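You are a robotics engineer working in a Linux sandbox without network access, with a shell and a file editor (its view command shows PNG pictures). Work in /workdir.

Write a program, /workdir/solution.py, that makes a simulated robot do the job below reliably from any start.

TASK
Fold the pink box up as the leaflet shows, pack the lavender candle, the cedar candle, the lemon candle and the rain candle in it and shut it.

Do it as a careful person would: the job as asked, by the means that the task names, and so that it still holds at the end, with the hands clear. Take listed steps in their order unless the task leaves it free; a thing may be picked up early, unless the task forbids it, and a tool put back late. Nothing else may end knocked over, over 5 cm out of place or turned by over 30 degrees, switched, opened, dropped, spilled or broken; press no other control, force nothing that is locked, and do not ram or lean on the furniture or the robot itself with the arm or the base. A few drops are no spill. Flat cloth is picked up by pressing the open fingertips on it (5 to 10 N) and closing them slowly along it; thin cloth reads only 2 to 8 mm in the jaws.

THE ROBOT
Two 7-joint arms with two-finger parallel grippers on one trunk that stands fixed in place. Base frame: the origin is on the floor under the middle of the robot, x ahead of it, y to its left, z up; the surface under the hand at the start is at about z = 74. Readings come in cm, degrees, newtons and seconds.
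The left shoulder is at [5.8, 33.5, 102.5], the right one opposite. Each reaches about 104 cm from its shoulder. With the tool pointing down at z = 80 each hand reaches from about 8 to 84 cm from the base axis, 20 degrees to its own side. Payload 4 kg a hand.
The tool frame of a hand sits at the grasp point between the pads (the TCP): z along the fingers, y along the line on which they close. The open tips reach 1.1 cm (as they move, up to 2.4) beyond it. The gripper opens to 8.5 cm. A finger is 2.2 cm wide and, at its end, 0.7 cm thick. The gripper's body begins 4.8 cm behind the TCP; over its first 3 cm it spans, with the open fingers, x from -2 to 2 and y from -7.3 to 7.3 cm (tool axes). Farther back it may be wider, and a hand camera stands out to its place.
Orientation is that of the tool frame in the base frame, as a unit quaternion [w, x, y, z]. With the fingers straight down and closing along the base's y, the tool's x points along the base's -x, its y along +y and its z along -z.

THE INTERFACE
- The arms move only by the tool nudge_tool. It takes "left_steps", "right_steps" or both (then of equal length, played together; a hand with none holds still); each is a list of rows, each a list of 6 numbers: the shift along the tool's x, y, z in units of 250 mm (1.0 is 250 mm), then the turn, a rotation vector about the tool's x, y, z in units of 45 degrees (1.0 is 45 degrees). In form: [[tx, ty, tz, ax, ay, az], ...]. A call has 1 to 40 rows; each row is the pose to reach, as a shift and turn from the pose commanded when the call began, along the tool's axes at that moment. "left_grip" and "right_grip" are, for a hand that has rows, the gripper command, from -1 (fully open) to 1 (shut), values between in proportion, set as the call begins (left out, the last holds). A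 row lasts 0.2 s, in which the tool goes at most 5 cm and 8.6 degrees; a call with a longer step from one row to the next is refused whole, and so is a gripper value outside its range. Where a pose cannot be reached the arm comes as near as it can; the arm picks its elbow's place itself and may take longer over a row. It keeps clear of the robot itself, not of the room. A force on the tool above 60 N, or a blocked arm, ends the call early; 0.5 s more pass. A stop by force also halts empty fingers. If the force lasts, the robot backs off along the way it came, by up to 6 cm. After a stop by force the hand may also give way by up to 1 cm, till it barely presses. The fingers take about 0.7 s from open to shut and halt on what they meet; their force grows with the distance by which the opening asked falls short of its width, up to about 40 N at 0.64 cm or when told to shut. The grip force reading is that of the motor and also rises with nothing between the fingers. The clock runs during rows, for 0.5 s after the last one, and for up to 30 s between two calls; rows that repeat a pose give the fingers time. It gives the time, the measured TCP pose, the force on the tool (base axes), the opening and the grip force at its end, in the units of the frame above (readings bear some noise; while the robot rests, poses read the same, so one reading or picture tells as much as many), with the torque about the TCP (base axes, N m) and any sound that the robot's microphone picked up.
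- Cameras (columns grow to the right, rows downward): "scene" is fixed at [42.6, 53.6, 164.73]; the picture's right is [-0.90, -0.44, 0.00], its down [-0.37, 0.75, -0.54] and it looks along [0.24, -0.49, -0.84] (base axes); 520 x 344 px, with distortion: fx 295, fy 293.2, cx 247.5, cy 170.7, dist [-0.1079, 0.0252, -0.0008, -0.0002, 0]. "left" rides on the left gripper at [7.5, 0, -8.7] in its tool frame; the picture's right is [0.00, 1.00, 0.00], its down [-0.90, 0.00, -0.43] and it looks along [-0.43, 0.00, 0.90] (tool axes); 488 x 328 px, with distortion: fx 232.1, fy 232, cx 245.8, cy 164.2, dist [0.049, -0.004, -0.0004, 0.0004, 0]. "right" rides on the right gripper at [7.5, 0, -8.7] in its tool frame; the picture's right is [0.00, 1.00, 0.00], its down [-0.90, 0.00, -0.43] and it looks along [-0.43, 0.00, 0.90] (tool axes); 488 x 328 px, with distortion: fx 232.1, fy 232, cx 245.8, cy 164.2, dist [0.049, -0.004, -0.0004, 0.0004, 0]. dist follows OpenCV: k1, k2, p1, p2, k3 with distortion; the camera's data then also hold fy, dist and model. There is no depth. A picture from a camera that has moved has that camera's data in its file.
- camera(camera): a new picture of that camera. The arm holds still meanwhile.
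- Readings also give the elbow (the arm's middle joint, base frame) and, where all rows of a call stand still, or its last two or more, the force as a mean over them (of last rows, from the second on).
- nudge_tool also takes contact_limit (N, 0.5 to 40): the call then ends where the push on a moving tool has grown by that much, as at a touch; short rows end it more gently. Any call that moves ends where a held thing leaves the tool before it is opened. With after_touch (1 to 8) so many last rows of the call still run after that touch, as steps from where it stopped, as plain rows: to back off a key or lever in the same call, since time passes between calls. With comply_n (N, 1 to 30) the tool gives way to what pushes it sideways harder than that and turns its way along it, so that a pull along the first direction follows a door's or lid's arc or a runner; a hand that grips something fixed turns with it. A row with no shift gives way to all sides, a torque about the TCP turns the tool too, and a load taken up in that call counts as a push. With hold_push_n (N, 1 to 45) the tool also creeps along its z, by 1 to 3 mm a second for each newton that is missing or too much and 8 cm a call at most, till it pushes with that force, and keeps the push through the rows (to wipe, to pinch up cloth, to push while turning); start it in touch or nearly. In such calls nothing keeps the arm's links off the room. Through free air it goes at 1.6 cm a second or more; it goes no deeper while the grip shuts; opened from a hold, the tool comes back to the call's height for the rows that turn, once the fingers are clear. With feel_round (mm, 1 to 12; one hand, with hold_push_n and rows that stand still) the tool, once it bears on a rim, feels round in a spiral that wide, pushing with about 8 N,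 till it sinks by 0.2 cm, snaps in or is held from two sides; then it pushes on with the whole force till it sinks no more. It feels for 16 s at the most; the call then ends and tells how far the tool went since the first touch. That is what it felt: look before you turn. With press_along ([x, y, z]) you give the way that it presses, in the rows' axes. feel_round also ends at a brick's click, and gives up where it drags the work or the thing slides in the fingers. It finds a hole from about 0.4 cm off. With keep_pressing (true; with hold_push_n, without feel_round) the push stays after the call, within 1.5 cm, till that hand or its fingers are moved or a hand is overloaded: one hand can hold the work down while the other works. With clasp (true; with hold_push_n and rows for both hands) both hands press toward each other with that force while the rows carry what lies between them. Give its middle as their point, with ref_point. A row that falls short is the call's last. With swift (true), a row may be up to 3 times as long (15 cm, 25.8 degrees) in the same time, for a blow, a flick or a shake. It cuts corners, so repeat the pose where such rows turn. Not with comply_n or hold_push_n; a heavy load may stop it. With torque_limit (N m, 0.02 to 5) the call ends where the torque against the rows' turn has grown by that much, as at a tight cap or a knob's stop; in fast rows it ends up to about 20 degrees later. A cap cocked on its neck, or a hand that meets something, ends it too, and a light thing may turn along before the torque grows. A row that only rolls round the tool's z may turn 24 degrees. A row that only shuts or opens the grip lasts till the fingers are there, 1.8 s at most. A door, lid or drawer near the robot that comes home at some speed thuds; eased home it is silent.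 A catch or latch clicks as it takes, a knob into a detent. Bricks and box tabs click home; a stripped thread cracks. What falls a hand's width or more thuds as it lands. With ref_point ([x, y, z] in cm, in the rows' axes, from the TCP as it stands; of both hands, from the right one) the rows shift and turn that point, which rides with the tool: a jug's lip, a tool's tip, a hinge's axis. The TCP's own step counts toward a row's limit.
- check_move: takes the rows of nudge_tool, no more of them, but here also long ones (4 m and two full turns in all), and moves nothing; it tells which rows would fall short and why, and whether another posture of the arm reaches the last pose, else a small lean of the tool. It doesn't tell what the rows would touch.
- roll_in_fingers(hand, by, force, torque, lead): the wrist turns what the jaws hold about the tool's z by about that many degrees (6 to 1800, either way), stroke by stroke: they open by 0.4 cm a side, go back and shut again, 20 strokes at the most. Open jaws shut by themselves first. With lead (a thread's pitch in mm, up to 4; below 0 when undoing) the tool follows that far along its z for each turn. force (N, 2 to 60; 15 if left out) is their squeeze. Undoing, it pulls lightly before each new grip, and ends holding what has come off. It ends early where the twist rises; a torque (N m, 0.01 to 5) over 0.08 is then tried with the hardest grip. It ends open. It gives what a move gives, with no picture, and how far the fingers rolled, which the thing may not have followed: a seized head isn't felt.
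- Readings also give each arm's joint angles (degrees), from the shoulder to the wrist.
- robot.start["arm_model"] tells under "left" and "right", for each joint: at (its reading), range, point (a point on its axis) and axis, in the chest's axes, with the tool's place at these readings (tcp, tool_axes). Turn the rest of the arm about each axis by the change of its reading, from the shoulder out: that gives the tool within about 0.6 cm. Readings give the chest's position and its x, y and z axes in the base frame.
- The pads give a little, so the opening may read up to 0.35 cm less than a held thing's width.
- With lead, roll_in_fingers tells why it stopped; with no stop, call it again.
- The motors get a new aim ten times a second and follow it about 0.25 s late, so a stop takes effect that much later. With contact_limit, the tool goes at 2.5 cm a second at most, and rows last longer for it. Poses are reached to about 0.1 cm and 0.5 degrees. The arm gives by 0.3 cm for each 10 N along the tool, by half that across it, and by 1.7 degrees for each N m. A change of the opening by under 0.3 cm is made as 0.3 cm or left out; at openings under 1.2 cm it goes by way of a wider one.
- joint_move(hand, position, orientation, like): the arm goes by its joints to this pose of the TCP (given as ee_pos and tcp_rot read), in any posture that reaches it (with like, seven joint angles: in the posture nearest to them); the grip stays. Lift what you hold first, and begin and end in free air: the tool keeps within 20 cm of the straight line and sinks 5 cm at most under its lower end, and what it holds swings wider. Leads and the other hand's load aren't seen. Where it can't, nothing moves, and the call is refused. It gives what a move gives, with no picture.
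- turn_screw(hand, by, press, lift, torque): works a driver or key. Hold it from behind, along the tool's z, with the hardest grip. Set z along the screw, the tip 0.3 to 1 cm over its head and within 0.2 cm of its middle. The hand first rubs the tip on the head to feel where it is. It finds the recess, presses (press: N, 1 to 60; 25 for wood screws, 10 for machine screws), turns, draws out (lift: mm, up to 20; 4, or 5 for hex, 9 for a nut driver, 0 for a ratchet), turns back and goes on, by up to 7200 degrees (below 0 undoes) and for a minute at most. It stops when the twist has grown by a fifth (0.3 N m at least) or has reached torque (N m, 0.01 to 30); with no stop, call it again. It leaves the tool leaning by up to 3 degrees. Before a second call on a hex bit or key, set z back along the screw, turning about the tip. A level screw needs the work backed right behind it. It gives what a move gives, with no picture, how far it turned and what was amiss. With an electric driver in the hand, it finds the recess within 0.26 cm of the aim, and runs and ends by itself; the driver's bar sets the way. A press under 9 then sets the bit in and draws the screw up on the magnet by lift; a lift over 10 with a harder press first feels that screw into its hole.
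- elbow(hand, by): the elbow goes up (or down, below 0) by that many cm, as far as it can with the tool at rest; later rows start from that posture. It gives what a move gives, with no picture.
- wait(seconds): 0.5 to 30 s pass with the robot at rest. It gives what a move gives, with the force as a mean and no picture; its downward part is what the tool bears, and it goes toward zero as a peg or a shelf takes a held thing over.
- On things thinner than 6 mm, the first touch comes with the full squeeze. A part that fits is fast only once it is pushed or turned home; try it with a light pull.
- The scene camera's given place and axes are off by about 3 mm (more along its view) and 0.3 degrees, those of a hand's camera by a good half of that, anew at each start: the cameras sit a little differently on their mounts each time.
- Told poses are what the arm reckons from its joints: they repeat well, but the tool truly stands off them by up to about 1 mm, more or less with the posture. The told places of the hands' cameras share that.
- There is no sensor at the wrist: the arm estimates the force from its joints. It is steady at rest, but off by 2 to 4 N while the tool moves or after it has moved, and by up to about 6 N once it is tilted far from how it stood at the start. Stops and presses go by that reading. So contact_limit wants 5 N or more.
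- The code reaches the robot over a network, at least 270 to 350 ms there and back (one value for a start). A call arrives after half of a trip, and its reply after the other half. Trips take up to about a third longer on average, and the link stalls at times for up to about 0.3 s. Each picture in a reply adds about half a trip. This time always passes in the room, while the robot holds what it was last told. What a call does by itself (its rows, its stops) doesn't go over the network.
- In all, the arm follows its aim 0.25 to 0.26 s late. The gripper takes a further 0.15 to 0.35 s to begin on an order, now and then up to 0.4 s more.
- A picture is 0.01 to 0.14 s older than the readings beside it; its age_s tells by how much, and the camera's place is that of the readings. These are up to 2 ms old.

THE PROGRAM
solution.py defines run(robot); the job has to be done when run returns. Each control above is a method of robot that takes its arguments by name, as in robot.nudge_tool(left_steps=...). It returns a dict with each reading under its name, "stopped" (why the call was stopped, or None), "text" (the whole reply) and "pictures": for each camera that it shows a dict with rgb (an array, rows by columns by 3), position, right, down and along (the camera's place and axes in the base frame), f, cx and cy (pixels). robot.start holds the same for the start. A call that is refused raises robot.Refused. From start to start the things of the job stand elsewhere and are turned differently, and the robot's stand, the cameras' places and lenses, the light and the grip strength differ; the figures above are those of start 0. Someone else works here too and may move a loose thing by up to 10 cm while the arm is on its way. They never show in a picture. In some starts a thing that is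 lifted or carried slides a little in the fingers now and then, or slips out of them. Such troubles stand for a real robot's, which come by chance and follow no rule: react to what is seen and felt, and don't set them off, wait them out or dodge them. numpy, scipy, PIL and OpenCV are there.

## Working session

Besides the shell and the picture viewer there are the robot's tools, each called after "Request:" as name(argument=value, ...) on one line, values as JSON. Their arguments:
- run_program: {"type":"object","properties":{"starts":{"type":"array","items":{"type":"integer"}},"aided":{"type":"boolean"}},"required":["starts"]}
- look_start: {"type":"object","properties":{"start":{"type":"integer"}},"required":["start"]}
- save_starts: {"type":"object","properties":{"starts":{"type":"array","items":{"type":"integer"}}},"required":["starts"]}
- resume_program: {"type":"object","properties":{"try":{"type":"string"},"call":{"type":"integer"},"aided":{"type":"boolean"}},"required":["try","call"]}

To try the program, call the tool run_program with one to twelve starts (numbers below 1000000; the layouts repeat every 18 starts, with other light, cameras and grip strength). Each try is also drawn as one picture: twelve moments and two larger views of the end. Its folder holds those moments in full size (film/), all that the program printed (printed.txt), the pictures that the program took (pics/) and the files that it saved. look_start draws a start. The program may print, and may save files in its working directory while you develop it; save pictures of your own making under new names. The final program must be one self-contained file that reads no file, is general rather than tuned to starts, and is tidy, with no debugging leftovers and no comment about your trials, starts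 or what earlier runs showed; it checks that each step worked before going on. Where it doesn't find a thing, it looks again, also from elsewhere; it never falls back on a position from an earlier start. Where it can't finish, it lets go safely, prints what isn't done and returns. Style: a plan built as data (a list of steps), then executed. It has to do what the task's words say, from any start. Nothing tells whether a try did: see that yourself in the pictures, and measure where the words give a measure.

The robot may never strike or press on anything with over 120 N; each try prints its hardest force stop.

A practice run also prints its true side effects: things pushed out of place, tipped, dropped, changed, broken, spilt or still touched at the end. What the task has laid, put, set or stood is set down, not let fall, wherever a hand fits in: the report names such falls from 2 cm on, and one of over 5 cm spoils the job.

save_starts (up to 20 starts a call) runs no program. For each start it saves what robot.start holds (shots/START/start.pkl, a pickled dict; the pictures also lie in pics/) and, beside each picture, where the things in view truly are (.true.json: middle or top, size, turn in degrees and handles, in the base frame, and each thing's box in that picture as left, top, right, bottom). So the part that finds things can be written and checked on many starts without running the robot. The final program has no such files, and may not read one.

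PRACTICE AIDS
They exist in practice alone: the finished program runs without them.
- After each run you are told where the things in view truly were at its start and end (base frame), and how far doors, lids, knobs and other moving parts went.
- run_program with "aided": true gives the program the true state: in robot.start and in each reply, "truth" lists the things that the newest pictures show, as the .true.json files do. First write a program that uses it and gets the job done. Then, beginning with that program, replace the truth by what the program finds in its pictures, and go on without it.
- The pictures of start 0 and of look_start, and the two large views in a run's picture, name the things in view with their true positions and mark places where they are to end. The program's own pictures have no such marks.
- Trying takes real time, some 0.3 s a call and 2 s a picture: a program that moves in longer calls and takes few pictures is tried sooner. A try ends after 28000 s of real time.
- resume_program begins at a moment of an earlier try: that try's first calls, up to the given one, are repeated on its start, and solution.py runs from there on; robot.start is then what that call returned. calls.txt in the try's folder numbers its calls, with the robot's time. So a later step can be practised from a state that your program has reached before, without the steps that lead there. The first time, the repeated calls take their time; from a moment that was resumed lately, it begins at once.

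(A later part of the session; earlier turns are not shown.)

```bash
cd /workdir && sed -n 1,330p src/4_job.py
```

```text
# ---------------------------------------------------------------- the job

STATION_Y, STATION_INSET = 0.0, 3.8
WORK_ROOM = [(25, -40, 25), (10, 0, 36), (4, -56, 0)]
GRASP_HEIGHT = 2.6
SLOT = 3.2

Pair = namedtuple('Pair', 'name hand y hinge length')
SIDES = Pair(side_name, 'left', 0.0, 8.15, 5.15)
WINGS = Pair(wing_name, 'right', -23.0, 7.75, 4.25)


class GiveUp(Exception):
    """A step that could not be done in all its tries."""


class Job:
    """What is known of the scene, and the actions that the plan is made of."""

    def __init__(self, robot):
        self.hands = Hands(robot)
        self.first_views = [View(robot.start['pictures'][hand], self.hands.mounts[hand]) for hand in HANDS]
        self.box = place_roughly(self.first_views, Box(65, 0, 0), range(-40, 41, 4))
        self.edge = None
        self.overview = []
        self.candles = {}
        self.peaks = {}
        self.carrying = None

    # ------------------------------------------------------------ running the plan

    def achieve(self, step):
        """Act and look in turn until the step's check holds."""
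        for _ in range(step.tries):
            if step.check(self, 0):
                return
            for need in step.needs:
                self.achieve(need)
            try:
                step.action(self)
            except Trouble as trouble:
                print(f'{step.goal}: {trouble}')
                self.back_off()
            self.observe(step.folds)
        if not step.check(self, 1):
            raise GiveUp(step.goal)

    def back_off(self):
        """Set down whatever is held, then draw both hands back along their fingers and up."""
        hands = self.hands
        if self.carrying:
            self.set_down()
        for hand in sorted(HANDS, key=lambda hand: hands.force(hand)[2]):
            pose = hands.aim[hand]
            back = shifted(pose, -4 * pose.axes[:, 2])
            try:
                hands.move({hand: [back, shifted(back, Z * max(0, TABLE + 16 - back.position[2]))]}, pace=1.5)
            except Trouble as trouble:
                print(f'backing off: {trouble}')

    # ------------------------------------------------------------ looking

    def standby(self, hand, shift=(0, 0, 0)):
        """A pose above the box from which the hand's camera sees its half of it; the two stand apart in x and in y."""
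        top = max((PANELS[name].corners @ axes.T + origin)[:, 2].max() for name, (axes, origin) in self.box.frames().items())
        ahead, lean = (4, 0) if hand == 'left' else (-3, -12)
        x, y = self.box.x + ahead, self.box.y - 6 + 14 * OUTWARD[hand]
        axes = tool(x=lean - 2 * max(0, x - 64), y=10 * OUTWARD[hand])
        return Pose(np.array([min(x, 64), y, max(TABLE + 23, top + 9)]) + shift, axes)

    def look_from(self, poses):
        self.hands.move({hand: self.hands.rolled(hand, pose) for hand, pose in poses.items()}, grips=dict.fromkeys(poses, 0))
        self.hands.settle()
        return [self.hands.look(hand) for hand in poses]

    def observe(self, expected):
        """Fit the box and the candles to new pictures, from other places too if the first do not bear the fit out."""
        for shift in ((0, 0, 0), (-5, 5, 3), (0, -6, 4), (-9, 0, 6)):
            views = self.look_from({hand: self.standby(hand, shift) for hand in HANDS})
            box = fit_box(views, self.box, expected)
            if borne_out(views, box) > 0.5:
                self.box = box
                self.note_candles(views)
                return views
        raise GiveUp('find the box')

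    def note_candles(self, views):
        for name in CANDLE_HUES:
            spot = find_candle(views, name)
            if spot is not None:
                self.candles[name] = spot

    def search_table(self):
        """Look over both sides of the table until every candle is found."""
        for x, y, lean in ((68, 36, -26), (56, 36, -4), (66, 18, -26), (58, 48, -12)):
            views = self.look_from({hand: Pose(np.array([x, y * OUTWARD[hand], TABLE + 24]), tool(x=lean)) for hand in HANDS})
            self.overview += views
            self.note_candles(views)
            if len(self.candles) == len(CANDLE_HUES) and x < 60:
                return

    def survey(self):
        """Find the blank, the candles and the table's edge, and learn how the cameras sit on their mounts."""
        self.overview = self.observe({})
        self.search_table()
        views = [view for view in self.first_views + self.overview
                 if np.divide(*np.add(support([view], self.box, PANELS, reach=4), (0, 1))) > 0.6]
        self.box = refine(views, self.box, {}, mounts=list(self.hands.mounts.values()), reaches=(5, 3, 2, 2))
        self.note_candles(self.overview)
        self.edge = find_edge(self.overview)

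    def surveyed(self, _):
        return self.edge is not None and len(self.candles) == len(CANDLE_HUES)

    # ------------------------------------------------------------ the work place

    def inset(self, y):
        """How far inside the table's edge the box's middle line runs at this place along it."""
        point = self.box.at((0, y, 0))
        return point[0] - self.edge @ (1, point[1])

    def station(self):
        """The place at which the blank's near side overhangs the edge."""
        return Box(self.edge @ (1, STATION_Y) + STATION_INSET, STATION_Y, -np.degrees(self.edge[1]), self.box.folds)

    def at_station(self, lenient, within=0.9):
        astray = max(abs(self.inset(y) - STATION_INSET) for y in (12, -32))
        return astray < within + 0.3 * lenient and abs(self.box.y - STATION_Y) < 3

    def in_the_way(self, spot, margin=0.0):
        """Whether a candle here would be met by the blank on its way to the station or by the hands at work there."""
        station = self.station()
        x, y, _ = station.local(spot)
        if any(x < far + margin and low - margin < y < high + margin for far, low, high in WORK_ROOM):
            return True
        corners = np.vstack([panel.corners for panel in PANELS.values()])
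        swept = cv2.convexHull(np.float32([box.at(corners)[:, :2] for box in (self.box, station)]).reshape(-1, 2))
        return cv2.pointPolygonTest(swept, (float(spot[0]), float(spot[1])), True) > -5 - margin

    def to_clear(self):
        return [name for name, spot in self.candles.items() if self.in_the_way(spot)]

    def drag_to_station(self):
        """Slide the blank under two fingertips, each a little too far, since it lags behind them."""
        box, goal = self.box, self.station()
        goal = goal.moved(0, np.clip(box.y - goal.y, -1, 1), 0)
        down, pressed, dragged = {}, {}, {}
        for hand, spot, lean in (('left', (0, 0), tool(y=5)), ('right', (0, -24), tool(y=-10))):
            start, end = (fingertip(place, (*spot, CARD - 0.6), lean) for place in (box, goal))
            way = end.position - start.position
            length = np.linalg.norm(way)
            down[hand] = [shifted(start, 10 * Z), shifted(start, 1.3 * Z)]
            pressed[hand], dragged[hand] = [start], [shifted(end, unit(way) * min(1.5 * length, 0.65 + 0.12 * length, 1.8))]
        self.hands.move(down)
        self.hands.move(pressed, pace=0.3)
        self.hands.move(dragged, pace=0.5, spin=1)
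        self.hands.move({hand: [shifted(self.hands.aim[hand], 10 * Z)] for hand in HANDS})
        self.box = goal

    # ------------------------------------------------------------ folding

    def peak(self, crease, usual, wanted, most):
        """How far to bend a crease: as usual at first, and then further by about twice what it fell short."""
        last = self.peaks.get(crease)
        self.peaks[crease] = usual if last is None else min(most, last + np.clip(2 * (wanted - self.box[crease]), 4, 20))
        return self.peaks[crease]

    def hold(self, hand, spot, lean, ready=None):
        """Press the card down with one hand, after bringing the other to its ready pose alongside."""
        hands, box = self.hands, self.box
        ways = {hand: hands.rolled(hand, fingertip(box, (*spot, 11), lean))}
        if ready:
            ways[OTHER[hand]] = hands.rolled(OTHER[hand], ready)
        hands.move(ways)
        self.press(hand, spot, lean)

    def press(self, hand, spot, lean):
        touching = CARD + abs(lean[2]) @ (1.1, 0.72, 0)
        self.hands.move({hand: [fingertip(self.box, (*spot, touching + 0.7), lean)]})
        self.hands.move({hand: [fingertip(self.box, (*spot, touching - 1.2), lean)]}, pace=0.3)
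        if self.hands.force(hand)[2] < 5:
            raise Trouble('the holding hand does not bear on the card')

    def crease(self, holder, spot, lean, approach, stroke, leave, pace=0.7):
        """While one hand holds the card, the other comes up, makes its stroke, takes it back and leaves."""
        hands, worker = self.hands, OTHER[holder]
        self.hold(holder, spot, lean, ready=approach[0])
        hands.move({worker: approach[1:]}, pace=2.5)
        hands.move({worker: stroke}, pace=pace)
        hands.move({worker: leave}, pace=1.5)
        hands.lift(holder, 11)

    def kink_far(self, pair):
        """Tip the blank up about a far crease while the panel beyond it is held, so that this comes to stand off the table."""
        box, out = self.box, OUTWARD[pair.hand]
        y, lean, width = pair.y - 2 * out, tool(x=-40, y=-12 * out), 2 * pair.hinge + pair.length
        top = self.peak(pair.name(FAR) + ' kink', 65, 90, 80)
        stroke = [behind_panel(box, (pair.hinge, y), -X, width, a, lean, 1.8) for a in np.linspace(-5, top, 15)]
        edge = pair.hinge - width
        approach = [fingertip(box, (edge + dx, y, z), lean) for dx, z in ((-5, 9), (-4.7, -2), (-0.2, -2))]
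        self.crease(pair.hand, (pair.hinge + 2.45, pair.y + 1.5 * out), tool(x=3, y=25 * out),
                    approach, stroke, stroke[::-1] + approach[::-1], pace=1.5)

    def fold_near(self, pair, usual, wanted):
        """Fold an overhanging panel up and over from below."""
        box, out, name = self.box, OUTWARD[pair.hand], pair.name(NEAR)
        y, first = pair.y - 1.5 * out, max(-10, box[name] - 25)
        angles = np.linspace(first, self.peak(name, usual, wanted, 172), 18)
        stroke = [behind_panel(box, (-pair.hinge, y), -X, pair.length, a, tool(x=-40 + 0.4 * max(0, a - 80), y=-12 * out))
                  for a in angles]
        beside = shifted(stroke[0], -3.5 * box.axes[:, 0])
        away = [fingertip(box, (-13, y, z), tool(x=-30, y=-12 * out)) for z in (5, 11)]
        self.crease(pair.hand, (2.5, pair.y + 4.3 * out), tool(y=30 * out), [shifted(beside, 11 * Z), beside], stroke,
                    [pose for pose, a in zip(stroke, angles) if a > 70][::-1] + away)

    def fold_far(self, pair, usual, wanted):
        """Fold a kinked panel up and over, with the fingertips coming along the table."""
        box, out, name = self.box, OUTWARD[pair.hand], pair.name(FAR)
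        y, lean = pair.y + 2 * out, tool(x=3, y=20 * out)
        angles = np.linspace(max(10, box[name] - 25), self.peak(name, usual, wanted, 172), 17)
        stroke = [behind_panel(box, (pair.hinge, y), X, pair.length, a, lean, lowest=0.4) for a in angles]
        beside = shifted(stroke[0], 1.5 * box.axes[:, 0])
        self.crease(OTHER[pair.hand], (-1.5, pair.y - 4.3 * out), tool(y=-28 * out), [shifted(beside, 10 * Z), beside], stroke,
                    [pose for pose, a in zip(stroke, angles) if a > 65][::-1] + [fingertip(box, (12.5, y, 10), lean)])

    def fold_ears(self, end, wanted):
        """Sweep each ear inward with the back of one finger, then pinch it against its side wall."""
        hands, box = self.hands, self.box
        worker = 'left' if end > 0 else 'right'
        lean = tool(y=8 * end, roll=90)

        def jaws(side, inside, beyond, width=5.3, z=2.7):
            return fingertip(box, (side * (8.15 - inside + width / 2), end * (9.45 + beyond), z), lean, width)

        sides = [side for side in (FAR, NEAR) if box[ear_name(side, end)] < wanted]
        for side in sides:
            sweep = [(-5.8, 2.0), (-3.2, 3.2), (-0.1, 3.3), (2.0, 2.4), (3.4, 0.4), (3.65, -3)]
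            if box[ear_name(side, end)] > 65:
                sweep = sweep[3:]
            ready = jaws(side, *sweep[0], z=10)
            if side == sides[0]:
                self.hold(OTHER[worker], (0, -2.8 * end), tool(y=-22 if end > 0 else 30), ready)
            hands.move({worker: [ready, jaws(side, *sweep[0])]}, grips={worker: 5.3})
            hands.move({worker: [jaws(side, *place) for place in sweep]}, pace=0.7)
            last = 4.7 * sin(self.peak(ear_name(side, end), 166, wanted, 172))
            for inside, beyond, width in ((2.7, -4, 3.2), (last, -4.6, last + 0.3)):
                hands.move({worker: [jaws(side, inside, beyond, width)]}, pace=0.3, grips={worker: width})
            hands.move({worker: [jaws(side, 2.7, -4, 3.2)]}, pace=0.3, grips={worker: 4.2})
            hands.move({worker: [jaws(side, 3.4, -2, 4.2), jaws(side, 3.0, 1.2, 4.2), jaws(side, 3.0, 1.2, 4.2, z=10)]}, pace=1.2)
        hands.lift(OTHER[worker], 11)

    def crease_inner_wall(self):
        """Break in the two close creases over which the front wall is to roll, the outer one first."""
        hands, box = self.hands, self.box
        lean, holding = tool(x=-8, y=45), tool(y=-42)

        def stroke(top):
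            return [behind_panel(box, (np.interp(a, (50, 90), (-7.2, -1)), 14.43), Y, 5.0, a, lean, 1.3) for a in range(-10, top + 1, 10)]

        beside = shifted(stroke(0)[0], 3 * box.axes[:, 1])
        self.hold('right', (0, 14.75), holding, ready=shifted(beside, 11 * Z))
        hands.move({'left': [beside, stroke(0)[0]]}, pace=2.5)
        hands.move({'left': stroke(40)}, pace=0.8)
        hands.move({'left': stroke(40)[::-1]}, pace=1.5)
        hands.move({'right': [fingertip(box, (0, 14.4, 2), holding)]}, pace=1)
        self.press('right', (0, 11.3), holding)
        hands.move({'left': stroke(120)}, pace=0.8)
        hands.move({'left': stroke(120)[:7:-1] + [fingertip(box, (-7.2, 21, z), lean) for z in (4, 11)]}, pace=2)
        hands.lift('right', 11)

    def lift_front_wall(self):
        box, lean = self.box, tool(x=-8, y=45)
        top = self.peak('front wall', 70, 35, 85)
        stroke = [behind_panel(box, (-7.2, 8.65), Y, 5.9, a, lean, 1.5) for a in np.linspace(-10, top, 9)]
        beside = fingertip(box, (-7.2, 21, -2), lean)
        self.crease('right', (0, -4), tool(y=-30), [shifted(beside, 13 * Z), beside, stroke[0]], stroke,
                    stroke[:4:-1] + [fingertip(box, (-7.2, 19, z), lean) for z in (2, 11)], pace=1)

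    def roll_front_wall(self):
        """Stand the front wall up with one finger while the other turns the inner wall over it, then pinch the two.

        The inner wall has to ride up a little on its tabs, which the pads' friction hinders, so the pinch is taken afresh.
        """
        hands, box = self.hands, self.box

        def outer(y, z, lean, width=4.5):
            return fingertip(box, (0, y, z), tool(y=lean), width, -width / 2)

        self.hold('right', (0, -4), tool(y=-30), ready=outer(20, 10, 50))
        hands.move({'left': [outer(19, 2, 50), outer(17, 1.6, 50)]}, grips={'left': 4.5})
        hands.move({'left': [outer(14.5, 1.6, 50), outer(12, 3, 50), outer(9.1, 3.9, 50), outer(9.05, 3.8, 5), outer(9.2, 3.8, -10)]},
                   pace=0.7, spin=4)
        for width, z, lean in ((3.9, 3.0, -8), (3.2, 2.2, -5), (2.3, 1.6, -2), (1.2, 1.8, 0)):
            hands.move({'left': [outer(9 - 0.04 * lean, z, lean, width)] * 4}, grips={'left': width})
        for _ in range(4):
            hands.move({'left': [outer(9, 1.4, 0, 2.6)] * 4}, grips={'left': 2.6})
            hands.move({'left': [outer(9, 1.5, 0, 1.3)] * 4 + [outer(8.9, 1.7, 0, 0.9)] * 3}, grips={'left': 0.4})
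            if hands.width('left') < 1.1:
                break
        hands.grip('left', 3)
        hands.lift('left', 9)
        hands.lift('right', 11)

    def lock_front_wall(self):
        """Press on top of the doubled wall until both its tabs have clicked into their slots."""
        hands, box = self.hands, self.box
        for x in (0, -4, 4):
            above = fingertip(box, (x, 8.2, 6.3), tool())
            hands.move({'left': [shifted(above, 4 * Z), above]})
            hands.move({'left': [shifted(above, -2.1 * Z)]}, pace=0.2)
            hands.lift('left', 6)
            if self.tabs_home(0):
                break

    def tabs_home(self, lenient):
        return self.hands.sounds.count('click') >= 2 - lenient

    def rolled_over(self, lenient):
        box = self.box
        return box['front wall'] > 83 and box['front wall'] + box['wall top'] + box['inner wall'] > 260 - 3 * lenient

    def fold_flap(self):
        """Crease the flap only lightly: its spring against the front wall is what keeps the lid shut."""
        box, lean = self.box, tool(x=-8, y=-45)
        x = -self.inset(-33) - 1.6
        top = self.peak('flap', 100, 53, 125)
        stroke = [behind_panel(box, (x, -30.1), -Y, 4.35, a, lean, 1.3) for a in np.linspace(-10, top, 12)]
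        beside = shifted(stroke[0], -3 * box.axes[:, 1])
```

```bash
cd /workdir && sed -n 330,580p src/4_job.py
```

```text
        beside = shifted(stroke[0], -3 * box.axes[:, 1])
        self.crease('left', (0, -21), tool(y=22), [shifted(beside, 12 * Z), beside], stroke,
                    stroke[:3:-1] + [fingertip(box, (x, -38, z), lean) for z in (3, 11)])

    def fold_back_wall(self):
        """Raise the back wall, with the lid on it, from beneath its overhanging end."""
        hands, box = self.hands, self.box
        lean = tool(x=-40, y=8, roll=180)

        def under(angle, clear=0.0, x=-6.9):
            along, face = Z * sin(angle) - Y * cos(angle), Y * sin(angle) + Z * cos(angle)
            depth = CARD / 2 + clear + np.interp(angle, (45, 90), (1.7, 1.0))
            return fingertip(box, np.array([x, -8.65, CARD / 2]) + 4 * along - depth * face, lean)

        stroke = [under(a) for a in np.linspace(0, self.peak('back wall', 90, 30, 100), 10)]
        aloft = Pose(box.at((-12, -24, 22)), tool(x=-15, roll=180))
        hands.move({'right': hands.rolled('right', aloft)})
        self.crease('left', (0, -2), tool(y=12), [fingertip(box, (-13, -12.6, 10), lean), under(0, 0.5, -11), under(0, 0.5)], stroke,
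                    stroke[:2:-1] + [under(25, 0.5), under(25, 0.5, -12), fingertip(box, (-14, -14, 12), lean), shifted(aloft, 4 * Z)], pace=0.8)

    def push_back(self):
        """Push the tray wholly onto the table with the open fingertips."""
        hands, box, station = self.hands, self.box, self.station()
        goal = Box(station.x - STATION_INSET + 10.3, box.y, station.yaw, box.folds)

        def tips(place, x, z):
            return fingertip(place, (x, -2, z), tool(), OPEN)

        hands.move({'left': [tips(box, -11.5, 12)], 'right': [self.standby('right', (0, -12, 0))]}, grips={'left': OPEN})
        hands.move({'left': [tips(box, -11.5, 2.5), tips(box, -9.6, 2.5)]}, pace=2)
        hands.move({'left': [tips(goal, -9.4, 2.5)]}, pace=1, spin=2)
        hands.move({'left': [tips(goal, -11.5, 2.5), tips(goal, -11.5, 14)]})
        self.box = goal

    # ------------------------------------------------------------ the candles

    def grasp(self, name):
        """The hand and the pose for a candle: jaws clear of its neighbours, leaned only as far as the reach asks."""
        spot = self.candles[name]
        hand = 'left' if spot[1] > self.box.y - 6 else 'right'
        others = np.array([other - spot for key, other in self.candles.items() if key != name])
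        options = []
        for roll in range(-90, 91, 15):
            for lean in range(0, 31, 3):
                pose = Pose(spot + Z * GRASP_HEIGHT, turn(Z, roll) @ tool(x=-lean))
                if self.hands.reaches(hand, shifted(pose, 8 * Z)):
                    fingers = np.outer(np.linspace(-5, 5, 11), pose.axes[:, 1])
                    room = np.linalg.norm(others[:, None] - fingers, axis=2).min(initial=6.5)
                    options.append((10 * room - lean - abs(roll) / 15, pose))
                    break
        if not options:
            raise Trouble(f'the {name} candle is out of reach')
        return hand, max(options, key=lambda option: option[0])[1]

    def pick_up(self, name):
        """Hover over a candle, look at it once more and take it; returns the hand and the pose in which it was taken."""
        hands = self.hands
        for _ in range(3):
            hand, pose = self.grasp(name)
            high = Pose(np.array([min(pose.position[0], 66), pose.position[1], hands.aim[hand].position[2]]), pose.axes)
            aside = self.standby(OTHER[hand], (-2, 18 * OUTWARD[OTHER[hand]], 0))
            hands.move({hand: [high, shifted(pose, 8 * Z)], OTHER[hand]: [aside]}, grips={hand: 7.8})
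            hands.settle()
            spot = find_candle([hands.look(hand)], name)
            last = self.candles.pop(name)
            if spot is None:
                hands.move({hand: [high]})
                self.search_table()
                raise Trouble(f'the {name} candle was not where it had been')
            self.candles[name] = spot
            if np.linalg.norm(spot - last) < 2:
                break
            hands.move({hand: [high]})
        pose = Pose(spot + Z * GRASP_HEIGHT, pose.axes)
        hands.move({hand: [shifted(pose, 4.5 * Z)]})
        if hands.move({hand: [pose]}, pace=0.5, touch=10):
            raise Trouble(f'the fingers met something beside the {name} candle')
        hands.grip(hand, 4.6)
        if not 4.75 < hands.width(hand) < 5.4:
            hands.grip(hand, 7.8)
            raise Trouble(f'the {name} candle is not in the jaws')
        self.carrying = (name, hand)
        return hand, pose

    def carry(self, way, pace=3.0):
        name, hand = self.carrying
        self.hands.move({hand: way}, pace=pace, loaded=True)
        if self.hands.width(hand) < 4.75:
            raise Trouble(f'the {name} candle slipped out')

    def set_down(self, floor=0.0, opening=7.0):
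        """Lower the held candle until it stands, and let go of it."""
        (name, hand), self.carrying = self.carrying, None
        hands = self.hands
        pose = hands.aim[hand]
        if hands.width(hand) > 4.75:
            hands.move({hand: [shifted(pose, Z * (TABLE + floor + GRASP_HEIGHT - 0.1 - pose.position[2]))]}, pace=0.3, touch=7)
        hands.grip(hand, opening)
        self.candles[name] = np.r_[pose.position[:2], TABLE]

    def park(self, name):
        """Stand a candle on the nearest bare spot that is out of the way and in easy reach."""
        start = self.candles[name]
        hand, pose = self.grasp(name)
        others = [spot for key, spot in self.candles.items() if key != name]
        spots = ground(np.arange(self.edge[0] + 6, 80, 1.5), np.arange(20, 51, 1.5) * OUTWARD[hand], TABLE).reshape(-1, 3)
        for spot in sorted(spots, key=lambda spot: np.linalg.norm(spot - start)):
            if (all(np.linalg.norm(spot - other) > 9.5 for other in others) and not self.in_the_way(spot, 1.5)
                    and self.hands.reaches(hand, Pose(spot + 13 * Z, tool())) and is_bare(self.overview, spot)):
                break
        else:
            raise Trouble(f'there is no free spot for the {name} candle')
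        hand, pose = self.pick_up(name)
        over = Pose(spot + Z * (GRASP_HEIGHT + 4.3), pose.axes)
        self.carry([shifted(pose, 4.3 * Z), over, shifted(over, -3 * Z)])
        self.set_down()
        self.hands.lift(hand, 12)

    def clear_work_room(self):
        self.park(self.to_clear()[0])

    def packed(self, name):
        return name in self.candles and max(abs(self.box.local(self.candles[name])[:2])) < 5.8

    def pack(self, name):
        """Stand a candle in a free corner of the tray; one that is too far off to take upright is fetched nearer first."""
        if name not in self.candles:
            return self.search_table()
        hand, pose = self.grasp(name)
        if pose.axes[2, 2] > -cos(4):
            return self.park(name)
        hand, pose = self.pick_up(name)
        box, out = self.box, OUTWARD[hand]
        inside = [box.local(self.candles[key])[:2] for key in self.candles if self.packed(key)]
        corners = [np.array([x, y * out]) * SLOT for y in (1, -1) for x in (1, -1)]
        slot = max(corners, key=lambda corner: min([4.5] + [np.linalg.norm(corner - other) for other in inside]))
        axes = box.axes @ tool(roll=45 * np.sign(slot[0] * slot[1]))
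        behind_lid = box.local(pose.position)[1] < -8
        height = 19.5 if behind_lid else 10.5
        way_in = [Pose(box.at((slot[0], slot[1] - 8 * behind_lid, height)), axes), Pose(box.at((*slot, 10.5)), axes)]
        self.carry([shifted(pose, Z * (height - GRASP_HEIGHT)), *way_in])
        self.carry([Pose(box.at((*slot, 7)), axes)], pace=1.5)
        self.set_down(floor=CARD, opening=6.0)
        self.hands.move({hand: way_in[::-1]}, pace=3)
        del self.candles[name]

    # ------------------------------------------------------------ shutting

    def shut(self):
        """Straddle the back wall and tip the lid over with the upper finger, while the other hand steers the flap in."""
        hands, box = self.hands, self.box

        def corner(y, z):
            return fingertip(box, (0, y, z), tool(y=45), 0, 0.72)

        def steer(radius, angle):
            return corner(radius * cos(angle) - 8.65, radius * sin(angle) + 5.28)

        def straddle(wall, lean, back=0.0):
            along, face = Z * sin(wall) - Y * cos(wall), Y * sin(wall) + Z * cos(wall)
            point = np.array([0, -8.65 - back, CARD / 2]) + 3.95 * along - CARD / 2 * face
            return fingertip(box, point, tool(y=-lean), OPEN, OPEN / 2)

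        hands.move({'left': [corner(13, 12)], 'right': [fingertip(box, (0, -38, 22), tool(y=-40), OPEN)]}, grips={'right': OPEN})
        hands.move({'left': [corner(11, 4.4)], 'right': [fingertip(box, (0, -36, 10), tool(y=-70), OPEN), straddle(45, 70, 22)]})
        hands.move({'left': [corner(8.6, 4.4)]}, pace=0.7)
        hands.move({'right': [straddle(45, 70)]}, pace=1.5)
        hands.move({'right': [straddle(70, 70), straddle(88, 62), straddle(90, 50), straddle(90, 38)]}, pace=0.7, spin=3)
        hands.move({'left': [corner(12, 4.4), steer(22, 15), steer(20.5, 24)]}, pace=1.5)
        hands.move({'left': [steer(18.5, 24), steer(17, 22.5), steer(15.3, 20)]}, pace=0.6)
        hands.move({'left': [steer(15.3, 14), steer(15.3, 8)], 'right': [straddle(90, 31), straddle(90, 25)]}, pace=0.4, spin=1.6)
        hands.move({'left': [steer(15.5, 5.5), steer(16.1, 5.5)], 'right': [straddle(90, 21), straddle(90, 18)]}, pace=0.2, spin=1)
        hands.move({'left': [corner(10.5, 7), corner(12, 12)]}, pace=1)
        if hands.force('right')[2] > 9:
            raise Trouble('the lid is caught on the way down')
        hands.move({'right': [straddle(90, 9)]}, spin=1.5)
        off = shifted(hands.aim['right'], box.axes @ (0, -1, 0.5))
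        hands.move({'right': [off, shifted(off, box.axes @ (0, -1, 8))]}, pace=0.7)

    def is_shut(self, lenient):
        box = self.box
        return box['back wall'] > 80 and box['back wall'] + box['lid'] > 177 - lenient


# ---------------------------------------------------------------- the plan

Step = namedtuple('Step', 'goal action check folds needs tries', defaults=({}, (), 3))


def folding(goal, action, folds, needs=()):
    """A step that is done once its creases rest at no less than the first of their two angles; the second is usual."""
    def check(job, lenient):
        return all(job.box[name] >= least * (1 - 0.07 * lenient) for name, (least, _) in folds.items())

    return Step(goal, action, check, {name: usual for name, (_, usual) in folds.items()}, needs)


def packing(name):
    return Step(f'pack the {name} candle', lambda job: job.pack(name), lambda job, _: job.packed(name), tries=6)


CLEAR = Step('move the candles out of the way', Job.clear_work_room, lambda job, _: not job.to_clear(), tries=9)
PLACE = Step('drag the blank to the edge', Job.drag_to_station, Job.at_station, needs=(CLEAR,), tries=6)
PLACE_CLOSELY = PLACE._replace(check=lambda job, lenient: job.at_station(lenient, within=0.55))
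AT_EDGE = (CLEAR, PLACE)
ROLL = Step('roll the front wall over the ears', Job.roll_front_wall, Job.rolled_over,
            {'front wall': 90, 'wall top': 75, 'inner wall': 103}, (CLEAR,))

PLAN = [
    Step('find the blank, the candles and the edge of the table', Job.survey, Job.surveyed),
    folding('kink the far side', lambda job: job.kink_far(SIDES), {'far side': (14, 22)}, AT_EDGE),
    folding('fold up the near side', lambda job: job.fold_near(SIDES, 148, 84),
            {'near side': (78, 84), 'near front ear': (-90, 0), 'near back ear': (-90, 0)}, AT_EDGE),
    folding('fold up the far side', lambda job: job.fold_far(SIDES, 148, 84),
            {'far side': (78, 84), 'far front ear': (-90, 0), 'far back ear': (-90, 0)}, AT_EDGE),
    folding('turn in the back ears', lambda job: job.fold_ears(-1, 85),
            {'far back ear': (85, 90), 'near back ear': (85, 90)}, (CLEAR,)),
    folding('turn in the front ears', lambda job: job.fold_ears(1, 82),
            {'far front ear': (82, 90), 'near front ear': (82, 90)}, (CLEAR,)),
    Step('crease the inner wall', Job.crease_inner_wall, lambda job, _: job.box['wall top'] + job.box['inner wall'] > 40,
         {'wall top': 40, 'inner wall': 20}, AT_EDGE),
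    folding('lift the front wall', Job.lift_front_wall, {'front wall': (25, 34)}, AT_EDGE),
    ROLL,
    Step('press the tabs home', Job.lock_front_wall, Job.tabs_home, {'wall top': 90, 'inner wall': 90}, (ROLL,)),
    folding('kink the far wing', lambda job: job.kink_far(WINGS), {'far wing': (14, 22)}, AT_EDGE),
    folding('fold up the near wing', lambda job: job.fold_near(WINGS, 166, 93), {'near wing': (89, 93)}, AT_EDGE),
    folding('fold up the far wing', lambda job: job.fold_far(WINGS, 160, 93), {'far wing': (89, 93)}, AT_EDGE),
    folding('crease the flap', Job.fold_flap, {'flap': (42, 53)}, (CLEAR, PLACE_CLOSELY)),
    folding('raise the back wall', Job.fold_back_wall, {'back wall': (22, 30)}, AT_EDGE),
    Step('push the tray back onto the table', Job.push_back, lambda job, _: job.inset(0) > 9),
    *map(packing, CANDLE_HUES),
    Step('shut the lid', Job.shut, Job.is_shut, {'back wall': 88, 'lid': 92, 'flap': 88}),
]


def run(robot):
    job = Job(robot)
    for number, step in enumerate(PLAN):
        try:
            job.achieve(step)
        except (GiveUp, Trouble) as failure:
            job.back_off()
            print(f'Stopped at: {failure}. Not done: ' + '; '.join(later.goal for later in PLAN[number:]) + '.')
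            return
    print('The box is folded, packed and shut.')
```

```bash
cd /workdir && cat src/2_vision.py
```

```text
# ---------------------------------------------------------------- pictures

class View:
    """A picture of a hand camera, undistorted and white-balanced on the grey table."""

    def __init__(self, picture, mount):
        self.mount = mount
        self.told_eye = np.array(picture['position'], float)
        self.told_axes = Rotation.from_matrix(np.column_stack([picture[k] for k in ('right', 'down', 'along')])).as_matrix()
        self.focal = np.array([picture['f'], picture.get('fy', picture['f'])])
        self.centre = np.array([picture['cx'], picture['cy']])
        lens = np.array([[self.focal[0], 0, self.centre[0]], [0, self.focal[1], self.centre[1]], [0, 0, 1]])
        rgb = cv2.undistort(np.asarray(picture['rgb'], np.float32), lens, np.array(picture.get('dist', [0] * 5), float))
        self.rgb = rgb * self._balance(rgb)
        red, green, blue = np.moveaxis(self.rgb, 2, 0)
        magenta = cv2.GaussianBlur(red + blue - 2 * green, (0, 0), 0.5)
        dark = cv2.morphologyEx(np.uint8(self.rgb.max(2) < 55), cv2.MORPH_OPEN, np.ones((7, 7)))
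        purple = cv2.morphologyEx(np.uint8((blue > red - 5) & (magenta > 35)), cv2.MORPH_OPEN, np.ones((3, 3)))
        self.dark = np.float32(cv2.dilate(dark, np.ones((3, 3)), borderType=cv2.BORDER_CONSTANT, borderValue=1))
        self.hidden = np.float32(cv2.dilate(dark | purple, np.ones((7, 7))))
        self.pink = np.clip(magenta / 50, 0, 1)
        self.hue, self.saturation, self.value = np.moveaxis(cv2.cvtColor(self.rgb, cv2.COLOR_RGB2HSV), 2, 0)
        self.grey = np.float32((self.saturation < 0.15) & (self.value > 65) & (self.value < 175))

    def _balance(self, rgb):
        """Gains that bring the table to a neutral grey of a set brightness."""
        rows, columns = np.mgrid[0:rgb.shape[0]:3, 0:rgb.shape[1]:3]
        colours = rgb[rows, columns]
        spots = self.on_level(np.dstack([columns, rows]), TABLE)
        greyish = (colours.max(2) > 65) & (np.ptp(colours, axis=2) < 0.2 * colours.max(2))
        table = greyish & (spots[..., 0] > 50) & (spots[..., 0] < 82) & (abs(spots[..., 1]) < 62)
        if table.sum() < 100:
            return np.ones(3, np.float32)
        grey = np.median(colours[table], axis=0)
        return np.float32(130 / grey)

    @property
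    def eye(self):
        return self.told_eye + self.told_axes @ self.mount[:3]

    @property
    def axes(self):
        return self.told_axes @ cv2.Rodrigues(np.radians(self.mount[3:]))[0]

    def project(self, points):
        local = (points - self.eye) @ self.axes
        return local[..., :2] / np.maximum(local[..., 2:], 0.1) * self.focal + self.centre

    def rays(self, pixels):
        flat = (pixels - self.centre) / self.focal
        return unit(np.concatenate([flat, np.ones_like(flat[..., :1])], axis=-1) @ self.axes.T)

    def on_level(self, pixels, z):
        """Where the rays through these pixels meet the level z."""
        rays = self.rays(pixels)
        return self.eye + rays * (z - self.eye[2]) / np.minimum(rays[..., 2:], -1e-3)

    def sample(self, image, pixels, outside=0.0):
        return map_coordinates(image, [pixels[..., 1], pixels[..., 0]], order=1, cval=outside)

    def sees(self, pixels):
        return self.sample(self.hidden, pixels, outside=1.0) < 0.01


def ground(xs, ys, z):
    """A level grid of points, with x along its rows' index."""
    x, y = np.meshgrid(xs, ys, indexing='ij')
    return np.dstack([x, y, np.full(x.shape, z)])


# ---------------------------------------------------------------- fitting the box to pictures

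Match = namedtuple('Match', 'view panel points normals target weight found')
UNSCANNED = ('wall top',)  # too narrow to be told from the inner wall that hangs on it


def place_roughly(views, box, yaws):
    """The shift and turn on the table under which the box's pink best covers the pink that is seen."""
    cell, reach, half = 0.5, 40, 100
    span = np.arange(-half, half + 1) * cell
    wide = np.arange(-half - reach, half + reach + 1) * cell
    layers = []
    for view in views:
        pixels = view.project(ground(box.x + wide, box.y + wide, TABLE))
        seen = np.float32((view.sample(view.pink, pixels) - 0.5) * view.sees(pixels))
        layers.append((seen, np.float32(box.cast(view.eye, unit(ground(box.x + span, box.y + span, TABLE) - view.eye))[1] > 0)))
    best = (-np.inf, box)
    for yaw in yaws:
        spin = cv2.getRotationMatrix2D((half, half), yaw, 1)
        score = sum(cv2.matchTemplate(seen, cv2.warpAffine(model, spin, model.shape), cv2.TM_CCORR)
                    for seen, model in layers)
        spot = np.array(np.unravel_index(score.argmax(), score.shape))
        if score.max() > best[0]:
            best = (score.max(), box.moved(*(spot - reach) * cell, yaw))
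    return best[1]


def match_edges(view, box, names, reach):
    """Across each visible edge of these panels, slide the model's colour profile along the picture's."""
    step, half = 0.5, 8
    frames = box.frames()
    names = [name for name in PANELS if name in names]
    panel = np.concatenate([[name] * len(PANELS[name].points) for name in names])
    flat = np.vstack([PANELS[name].points for name in names])
    points = np.vstack([PANELS[name].points @ frames[name][0].T + frames[name][1] for name in names])
    tangents = np.vstack([PANELS[name].tangents @ frames[name][0].T for name in names])
    pixels = view.project(points)
    along = view.project(points + 0.1 * tangents) - pixels
    normals = unit(along[:, ::-1] * [1, -1] + 1e-9)
    free = box.cast(view.eye, unit(points - view.eye))[0] > np.linalg.norm(points - view.eye, axis=1) - 0.8
    keep = free & view.sees(pixels + 4 * normals) & view.sees(pixels - 4 * normals)
    panel, flat, pixels, normals = panel[keep], flat[keep], pixels[keep], normals[keep]

    def across(count, spacing=step):
        return pixels[:, None] + normals[:, None] * (np.arange(-count, count + 1) * spacing)[:, None]

    model = np.float32(box.cast(view.eye, view.rays(across(2 * half, step / 2)))[1] > 0)
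    model = gaussian_filter1d(model, 1.0 / (step / 2), axis=1, order=1, mode='nearest')[:, ::2] * 2
    model *= np.hanning(2 * half + 3)[1:-1] ** 0.5
    shifts = int(reach / step) + 1
    line = across(half + shifts)
    seen = gaussian_filter1d(view.sample(view.pink, line), 1.0, axis=1, order=1, mode='nearest') * view.sees(line)
    energy = np.sum(model ** 2, axis=1)
    windows = np.lib.stride_tricks.sliding_window_view(seen, 2 * half + 1, axis=1)
    score = np.einsum('nsk,nk->ns', windows, model) / (energy[:, None] + 1e-6)
    best = (np.minimum(score, 1.5) * (1 - 0.3 * np.linspace(-1, 1, score.shape[1]) ** 2))[:, 1:-1].argmax(1) + 1
    before, peak, after = (score[np.arange(len(best)), best + k] for k in (-1, 0, 1))
    shift = (best - shifts + np.clip(0.5 * (after - before) / np.maximum(2 * peak - before - after, 1e-3), -1, 1)) * step
    sharp = energy > 0.02
    return Match(view, panel[sharp], flat[sharp], normals[sharp], (pixels + normals * shift[:, None])[sharp],
                 np.minimum(energy / 0.1, 1)[sharp], np.clip((peak[sharp] - 0.2) / 0.4, 0, 1))


def misfit(match, frames):
    """How far, in pixels, each matched edge point of the model lies from where it was found."""
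    points = np.empty_like(match.points)
    for name in set(match.panel):
        own = match.panel == name
        points[own] = match.points[own] @ frames[name][0].T + frames[name][1]
    return np.sum((match.view.project(points) - match.target) * match.normals, axis=1)


def refine(views, box, slack, ignored=(), mounts=(), reaches=(7, 4, 2.5, 2)):
    """Adjust the box's place, its creases (each by about its slack) and the given camera mounts to the edges."""
    creases = [name for name in slack if name not in ignored]
    prior = np.r_[3, 3, 6, [slack[name] for name in creases], np.tile([0.17] * 6, len(mounts))]
    start = np.r_[box.x, box.y, box.yaw, [box[name] for name in creases], np.ravel(mounts)]
    mean = np.r_[start[:3 + len(creases)], np.zeros(6 * len(mounts))]

    def build(values):
        for i, mount in enumerate(mounts):
            mount[:] = values[3 + len(creases) + 6 * i:][:6]
        return Box(*values[:3], {**box.folds, **dict(zip(creases, values[3:]))})

    def misfits(values):
        frames = build(values).frames()
        return np.concatenate([misfit(match, frames) for match in matches])

    values = start
    for reach in reaches:
        matches = [match_edges(view, build(values), set(PANELS) - set(ignored), reach) for view in views]
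        trust = np.concatenate([match.weight * match.found for match in matches])
        error = misfits(values)
        slopes = np.column_stack([(misfits(values + 0.01 * e) - error) / 0.01 for e in np.eye(len(values))])
        change = np.zeros(len(values))
        for scale in np.geomspace(reach, reach / 3.5, 5):
            weighted = slopes.T * (trust / (1 + ((error + slopes @ change) / scale) ** 2) ** 2)
            change = np.linalg.solve(weighted @ slopes + np.diag(prior ** -2), (mean - values) / prior ** 2 - weighted @ error)
        values = values + change
    return build(values)


def support(views, box, names, reach=1.5):
    """How many edge points of these panels the pictures bear out, and how many they could."""
    matches = [match_edges(view, box, names, reach) for view in views]
    return sum(m.weight @ m.found for m in matches), sum(m.weight.sum() for m in matches)


def region(view, boxes, names):
    """A grid of those pixels that these panels cover in any of the boxes."""
    mask = np.zeros(view.pink.shape, np.uint8)
    for frames in map(Box.frames, boxes):
        for name in names:
            corners = view.project(PANELS[name].corners @ frames[name][0].T + frames[name][1])
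            cv2.fillConvexPoly(mask, np.int32(np.clip(corners, -2000, 2000)), 1)
    mask = (cv2.dilate(mask, np.ones((5, 5))) > 0) & (view.hidden == 0)
    sparse = (rows + 2 * columns) % 5 == 0
    return rows[sparse], columns[sparse]


def mismatches(views, boxes, names):
    """For each box, how badly it explains where these panels show pink, and that each is evenly shaded."""
    costs = np.zeros(len(boxes))
    for view in views:
        rows, columns = region(view, boxes, names)
        rays, pink, tone = view.rays(np.column_stack([columns, rows])), view.pink[rows, columns], view.saturation[rows, columns]
        for i, box in enumerate(boxes):
            panel = box.cast(view.eye, rays)[1]
            weight = pink * (panel > 0)
            usual = np.bincount(panel, weight * tone, 1) / (np.bincount(panel, weight, 1) + 1e-6)
            costs[i] += np.sum((pink - (panel > 0)) ** 2) + weight @ np.minimum(((tone - usual[panel]) / 0.2) ** 2, 1)
    return costs


def scan(views, box, crease):
    """The box with one crease set to the fold that explains the pictures best."""
    boxes = [box.folded({crease: angle}) for angle in np.arange(-45.0 if 'ear' in crease.split() else -6.0, 121, 3)]
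    return boxes[mismatches(views, boxes, family([crease])).argmin()]


def borne_out(views, box, names=PANELS):
    """The share of the box's visible edges that the pictures bear out."""
    found, possible = support(views, box, names)
    return found / max(possible, 40)


def fit_box(views, box, expected):
    """Fit the box anew after a step that should have left these creases at about these folds."""
    loose = family(expected)
    steady = set(PANELS) - loose
    slack = {name: 3.0 for name in CREASES if box[name] > 5}
    placed = refine(views, box.folded(expected), slack, loose)
    if borne_out(views, placed, steady) < 0.65:
        other = refine(views, place_roughly(views, box.folded(expected), range(-24, 25, 4)), slack, loose)
        placed = max(placed, other, key=lambda guess: borne_out(views, guess, steady))
    names = [name for name in expected if name not in UNSCANNED]
    starts = [(placed, names), (placed, names[::-1]), (placed.folded({name: box[name] for name in names}), names)]
    guesses = []
    for guess, order in starts[:3 if len(names) > 1 else 1]:
        for name in order:
            guess = scan(views, guess, name)
        guesses.append(refine(views, guess, {**slack, **dict.fromkeys(expected, 6.0)}, reaches=(4, 2.5, 2)))
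    return guesses[mismatches(views, guesses, loose).argmin()]


# ---------------------------------------------------------------- the candles and the table's edge

CANDLE_HUES = {'lavender': (255, 300), 'cedar': (75, 150), 'lemon': (41, 65), 'rain': (200, 240)}
LABEL_RADIUS, CANDLE_HEIGHT = 2.25, 3.4
ROUND = np.array([(cos(a), sin(a)) for a in range(0, 360, 10)])


def fit_label(view, contour):
    """The middle of a candle's round label from its outline in a picture; None if that is not such a disc."""
    hull = cv2.polylines(np.zeros(view.dark.shape, np.uint8), [cv2.convexHull(contour)], True, 1)
    pixels = cv2.findContours(hull, cv2.RETR_EXTERNAL, cv2.CHAIN_APPROX_NONE)[0][0][:, 0].astype(float)
    outline = view.on_level(pixels, TABLE + CANDLE_HEIGHT)[:, :2]
    free = outline[view.sample(view.dark, pixels) < 0.01]
    if len(free) < 30 or not 0.6 < cv2.contourArea(np.float32(outline)) / (np.pi * LABEL_RADIUS ** 2) < 1.5:
        return None
    middle = outline.mean(0)
    for scale in (2, 1, 0.5, 0.3, 0.2, 0.2):
        ways, error = unit(free - middle), np.linalg.norm(free - middle, axis=1) - LABEL_RADIUS
        weighted = ways.T / (1 + (error / scale) ** 2)
        middle = middle + np.linalg.solve(weighted @ ways + 0.01 * np.eye(2), weighted @ error)
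    on_circle = abs(error) < 0.3
    covered = np.unique((ways[on_circle] @ ROUND.T).argmax(1))
    return middle if on_circle.mean() > 0.7 and len(covered) >= 22 else None


def find_candle(views, name):
    """The foot of a candle, from the camera that looks most nearly down on its label; None if none sees that."""
    low, high = CANDLE_HUES[name]
    sightings = []
    for view in views:
        chroma = view.saturation * view.value
        coloured = np.uint8((view.hue > low) & (view.hue < high) & (view.saturation > 0.25) & (view.value > 60))
        _, labels = cv2.connectedComponents(coloured)
        for label in np.flatnonzero(np.bincount(labels.ravel())[1:] > 100) + 1:
            blob = labels == label
            vivid = np.uint8(blob & (chroma > 0.55 * np.percentile(chroma[blob], 80)))
            for contour in cv2.findContours(vivid, cv2.RETR_EXTERNAL, cv2.CHAIN_APPROX_NONE)[0]:
                middle = fit_label(view, contour) if len(contour) > 30 else None
                if middle is not None:
                    sightings.append(np.r_[middle, TABLE, np.linalg.norm(middle - view.eye[:2])])
    return min(sightings, key=lambda sighting: sighting[3])[:3] if sightings else None


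def find_edge(views):
    """The table's front edge, where its grey ends against the wooden floor: its x at y = 0 and its slope."""
    xs, ys, run = np.arange(38, 66, 0.1), np.arange(-50, 51.0), 12
    points = []
    for view in views:
        pixels = view.project(ground(xs, ys, TABLE))
        wood = view.sample(np.float32((view.hue > 15) & (view.hue < 45) & (view.saturation > 0.2)), pixels)
        grey = view.sample(view.grey, pixels)
        before, after = (np.lib.stride_tricks.sliding_window_view(image, run, axis=0).mean(2) for image in (wood, grey))
        step = before[:-run] + after[run:]
        points += [(xs[i + run], y) for i, y, best in zip(step.argmax(0), ys, step.max(0))
                   if best > 1.7 and xs[i + run] < view.eye[0] - 3]
    if len(points) < 20:
        return None
    x, y = np.array(points).T
    terms, line = np.column_stack([np.ones_like(y), y]), np.array([np.median(x), 0])
    for scale in (2, 1, 0.5, 0.3):
        weighted = terms.T / (1 + ((x - terms @ line) / scale) ** 2) ** 2
        line = np.linalg.solve(weighted @ terms + np.diag([0, 300]), weighted @ x)
    return line


def is_bare(views, spot):
    """Whether some picture shows bare table all round this spot."""
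    patch = spot + np.array([(*(radius * way), 0) for radius in (2, 4, 6) for way in ROUND])
    return any(view.sample(view.grey, view.project(patch)).mean() > 0.97 for view in views)
```

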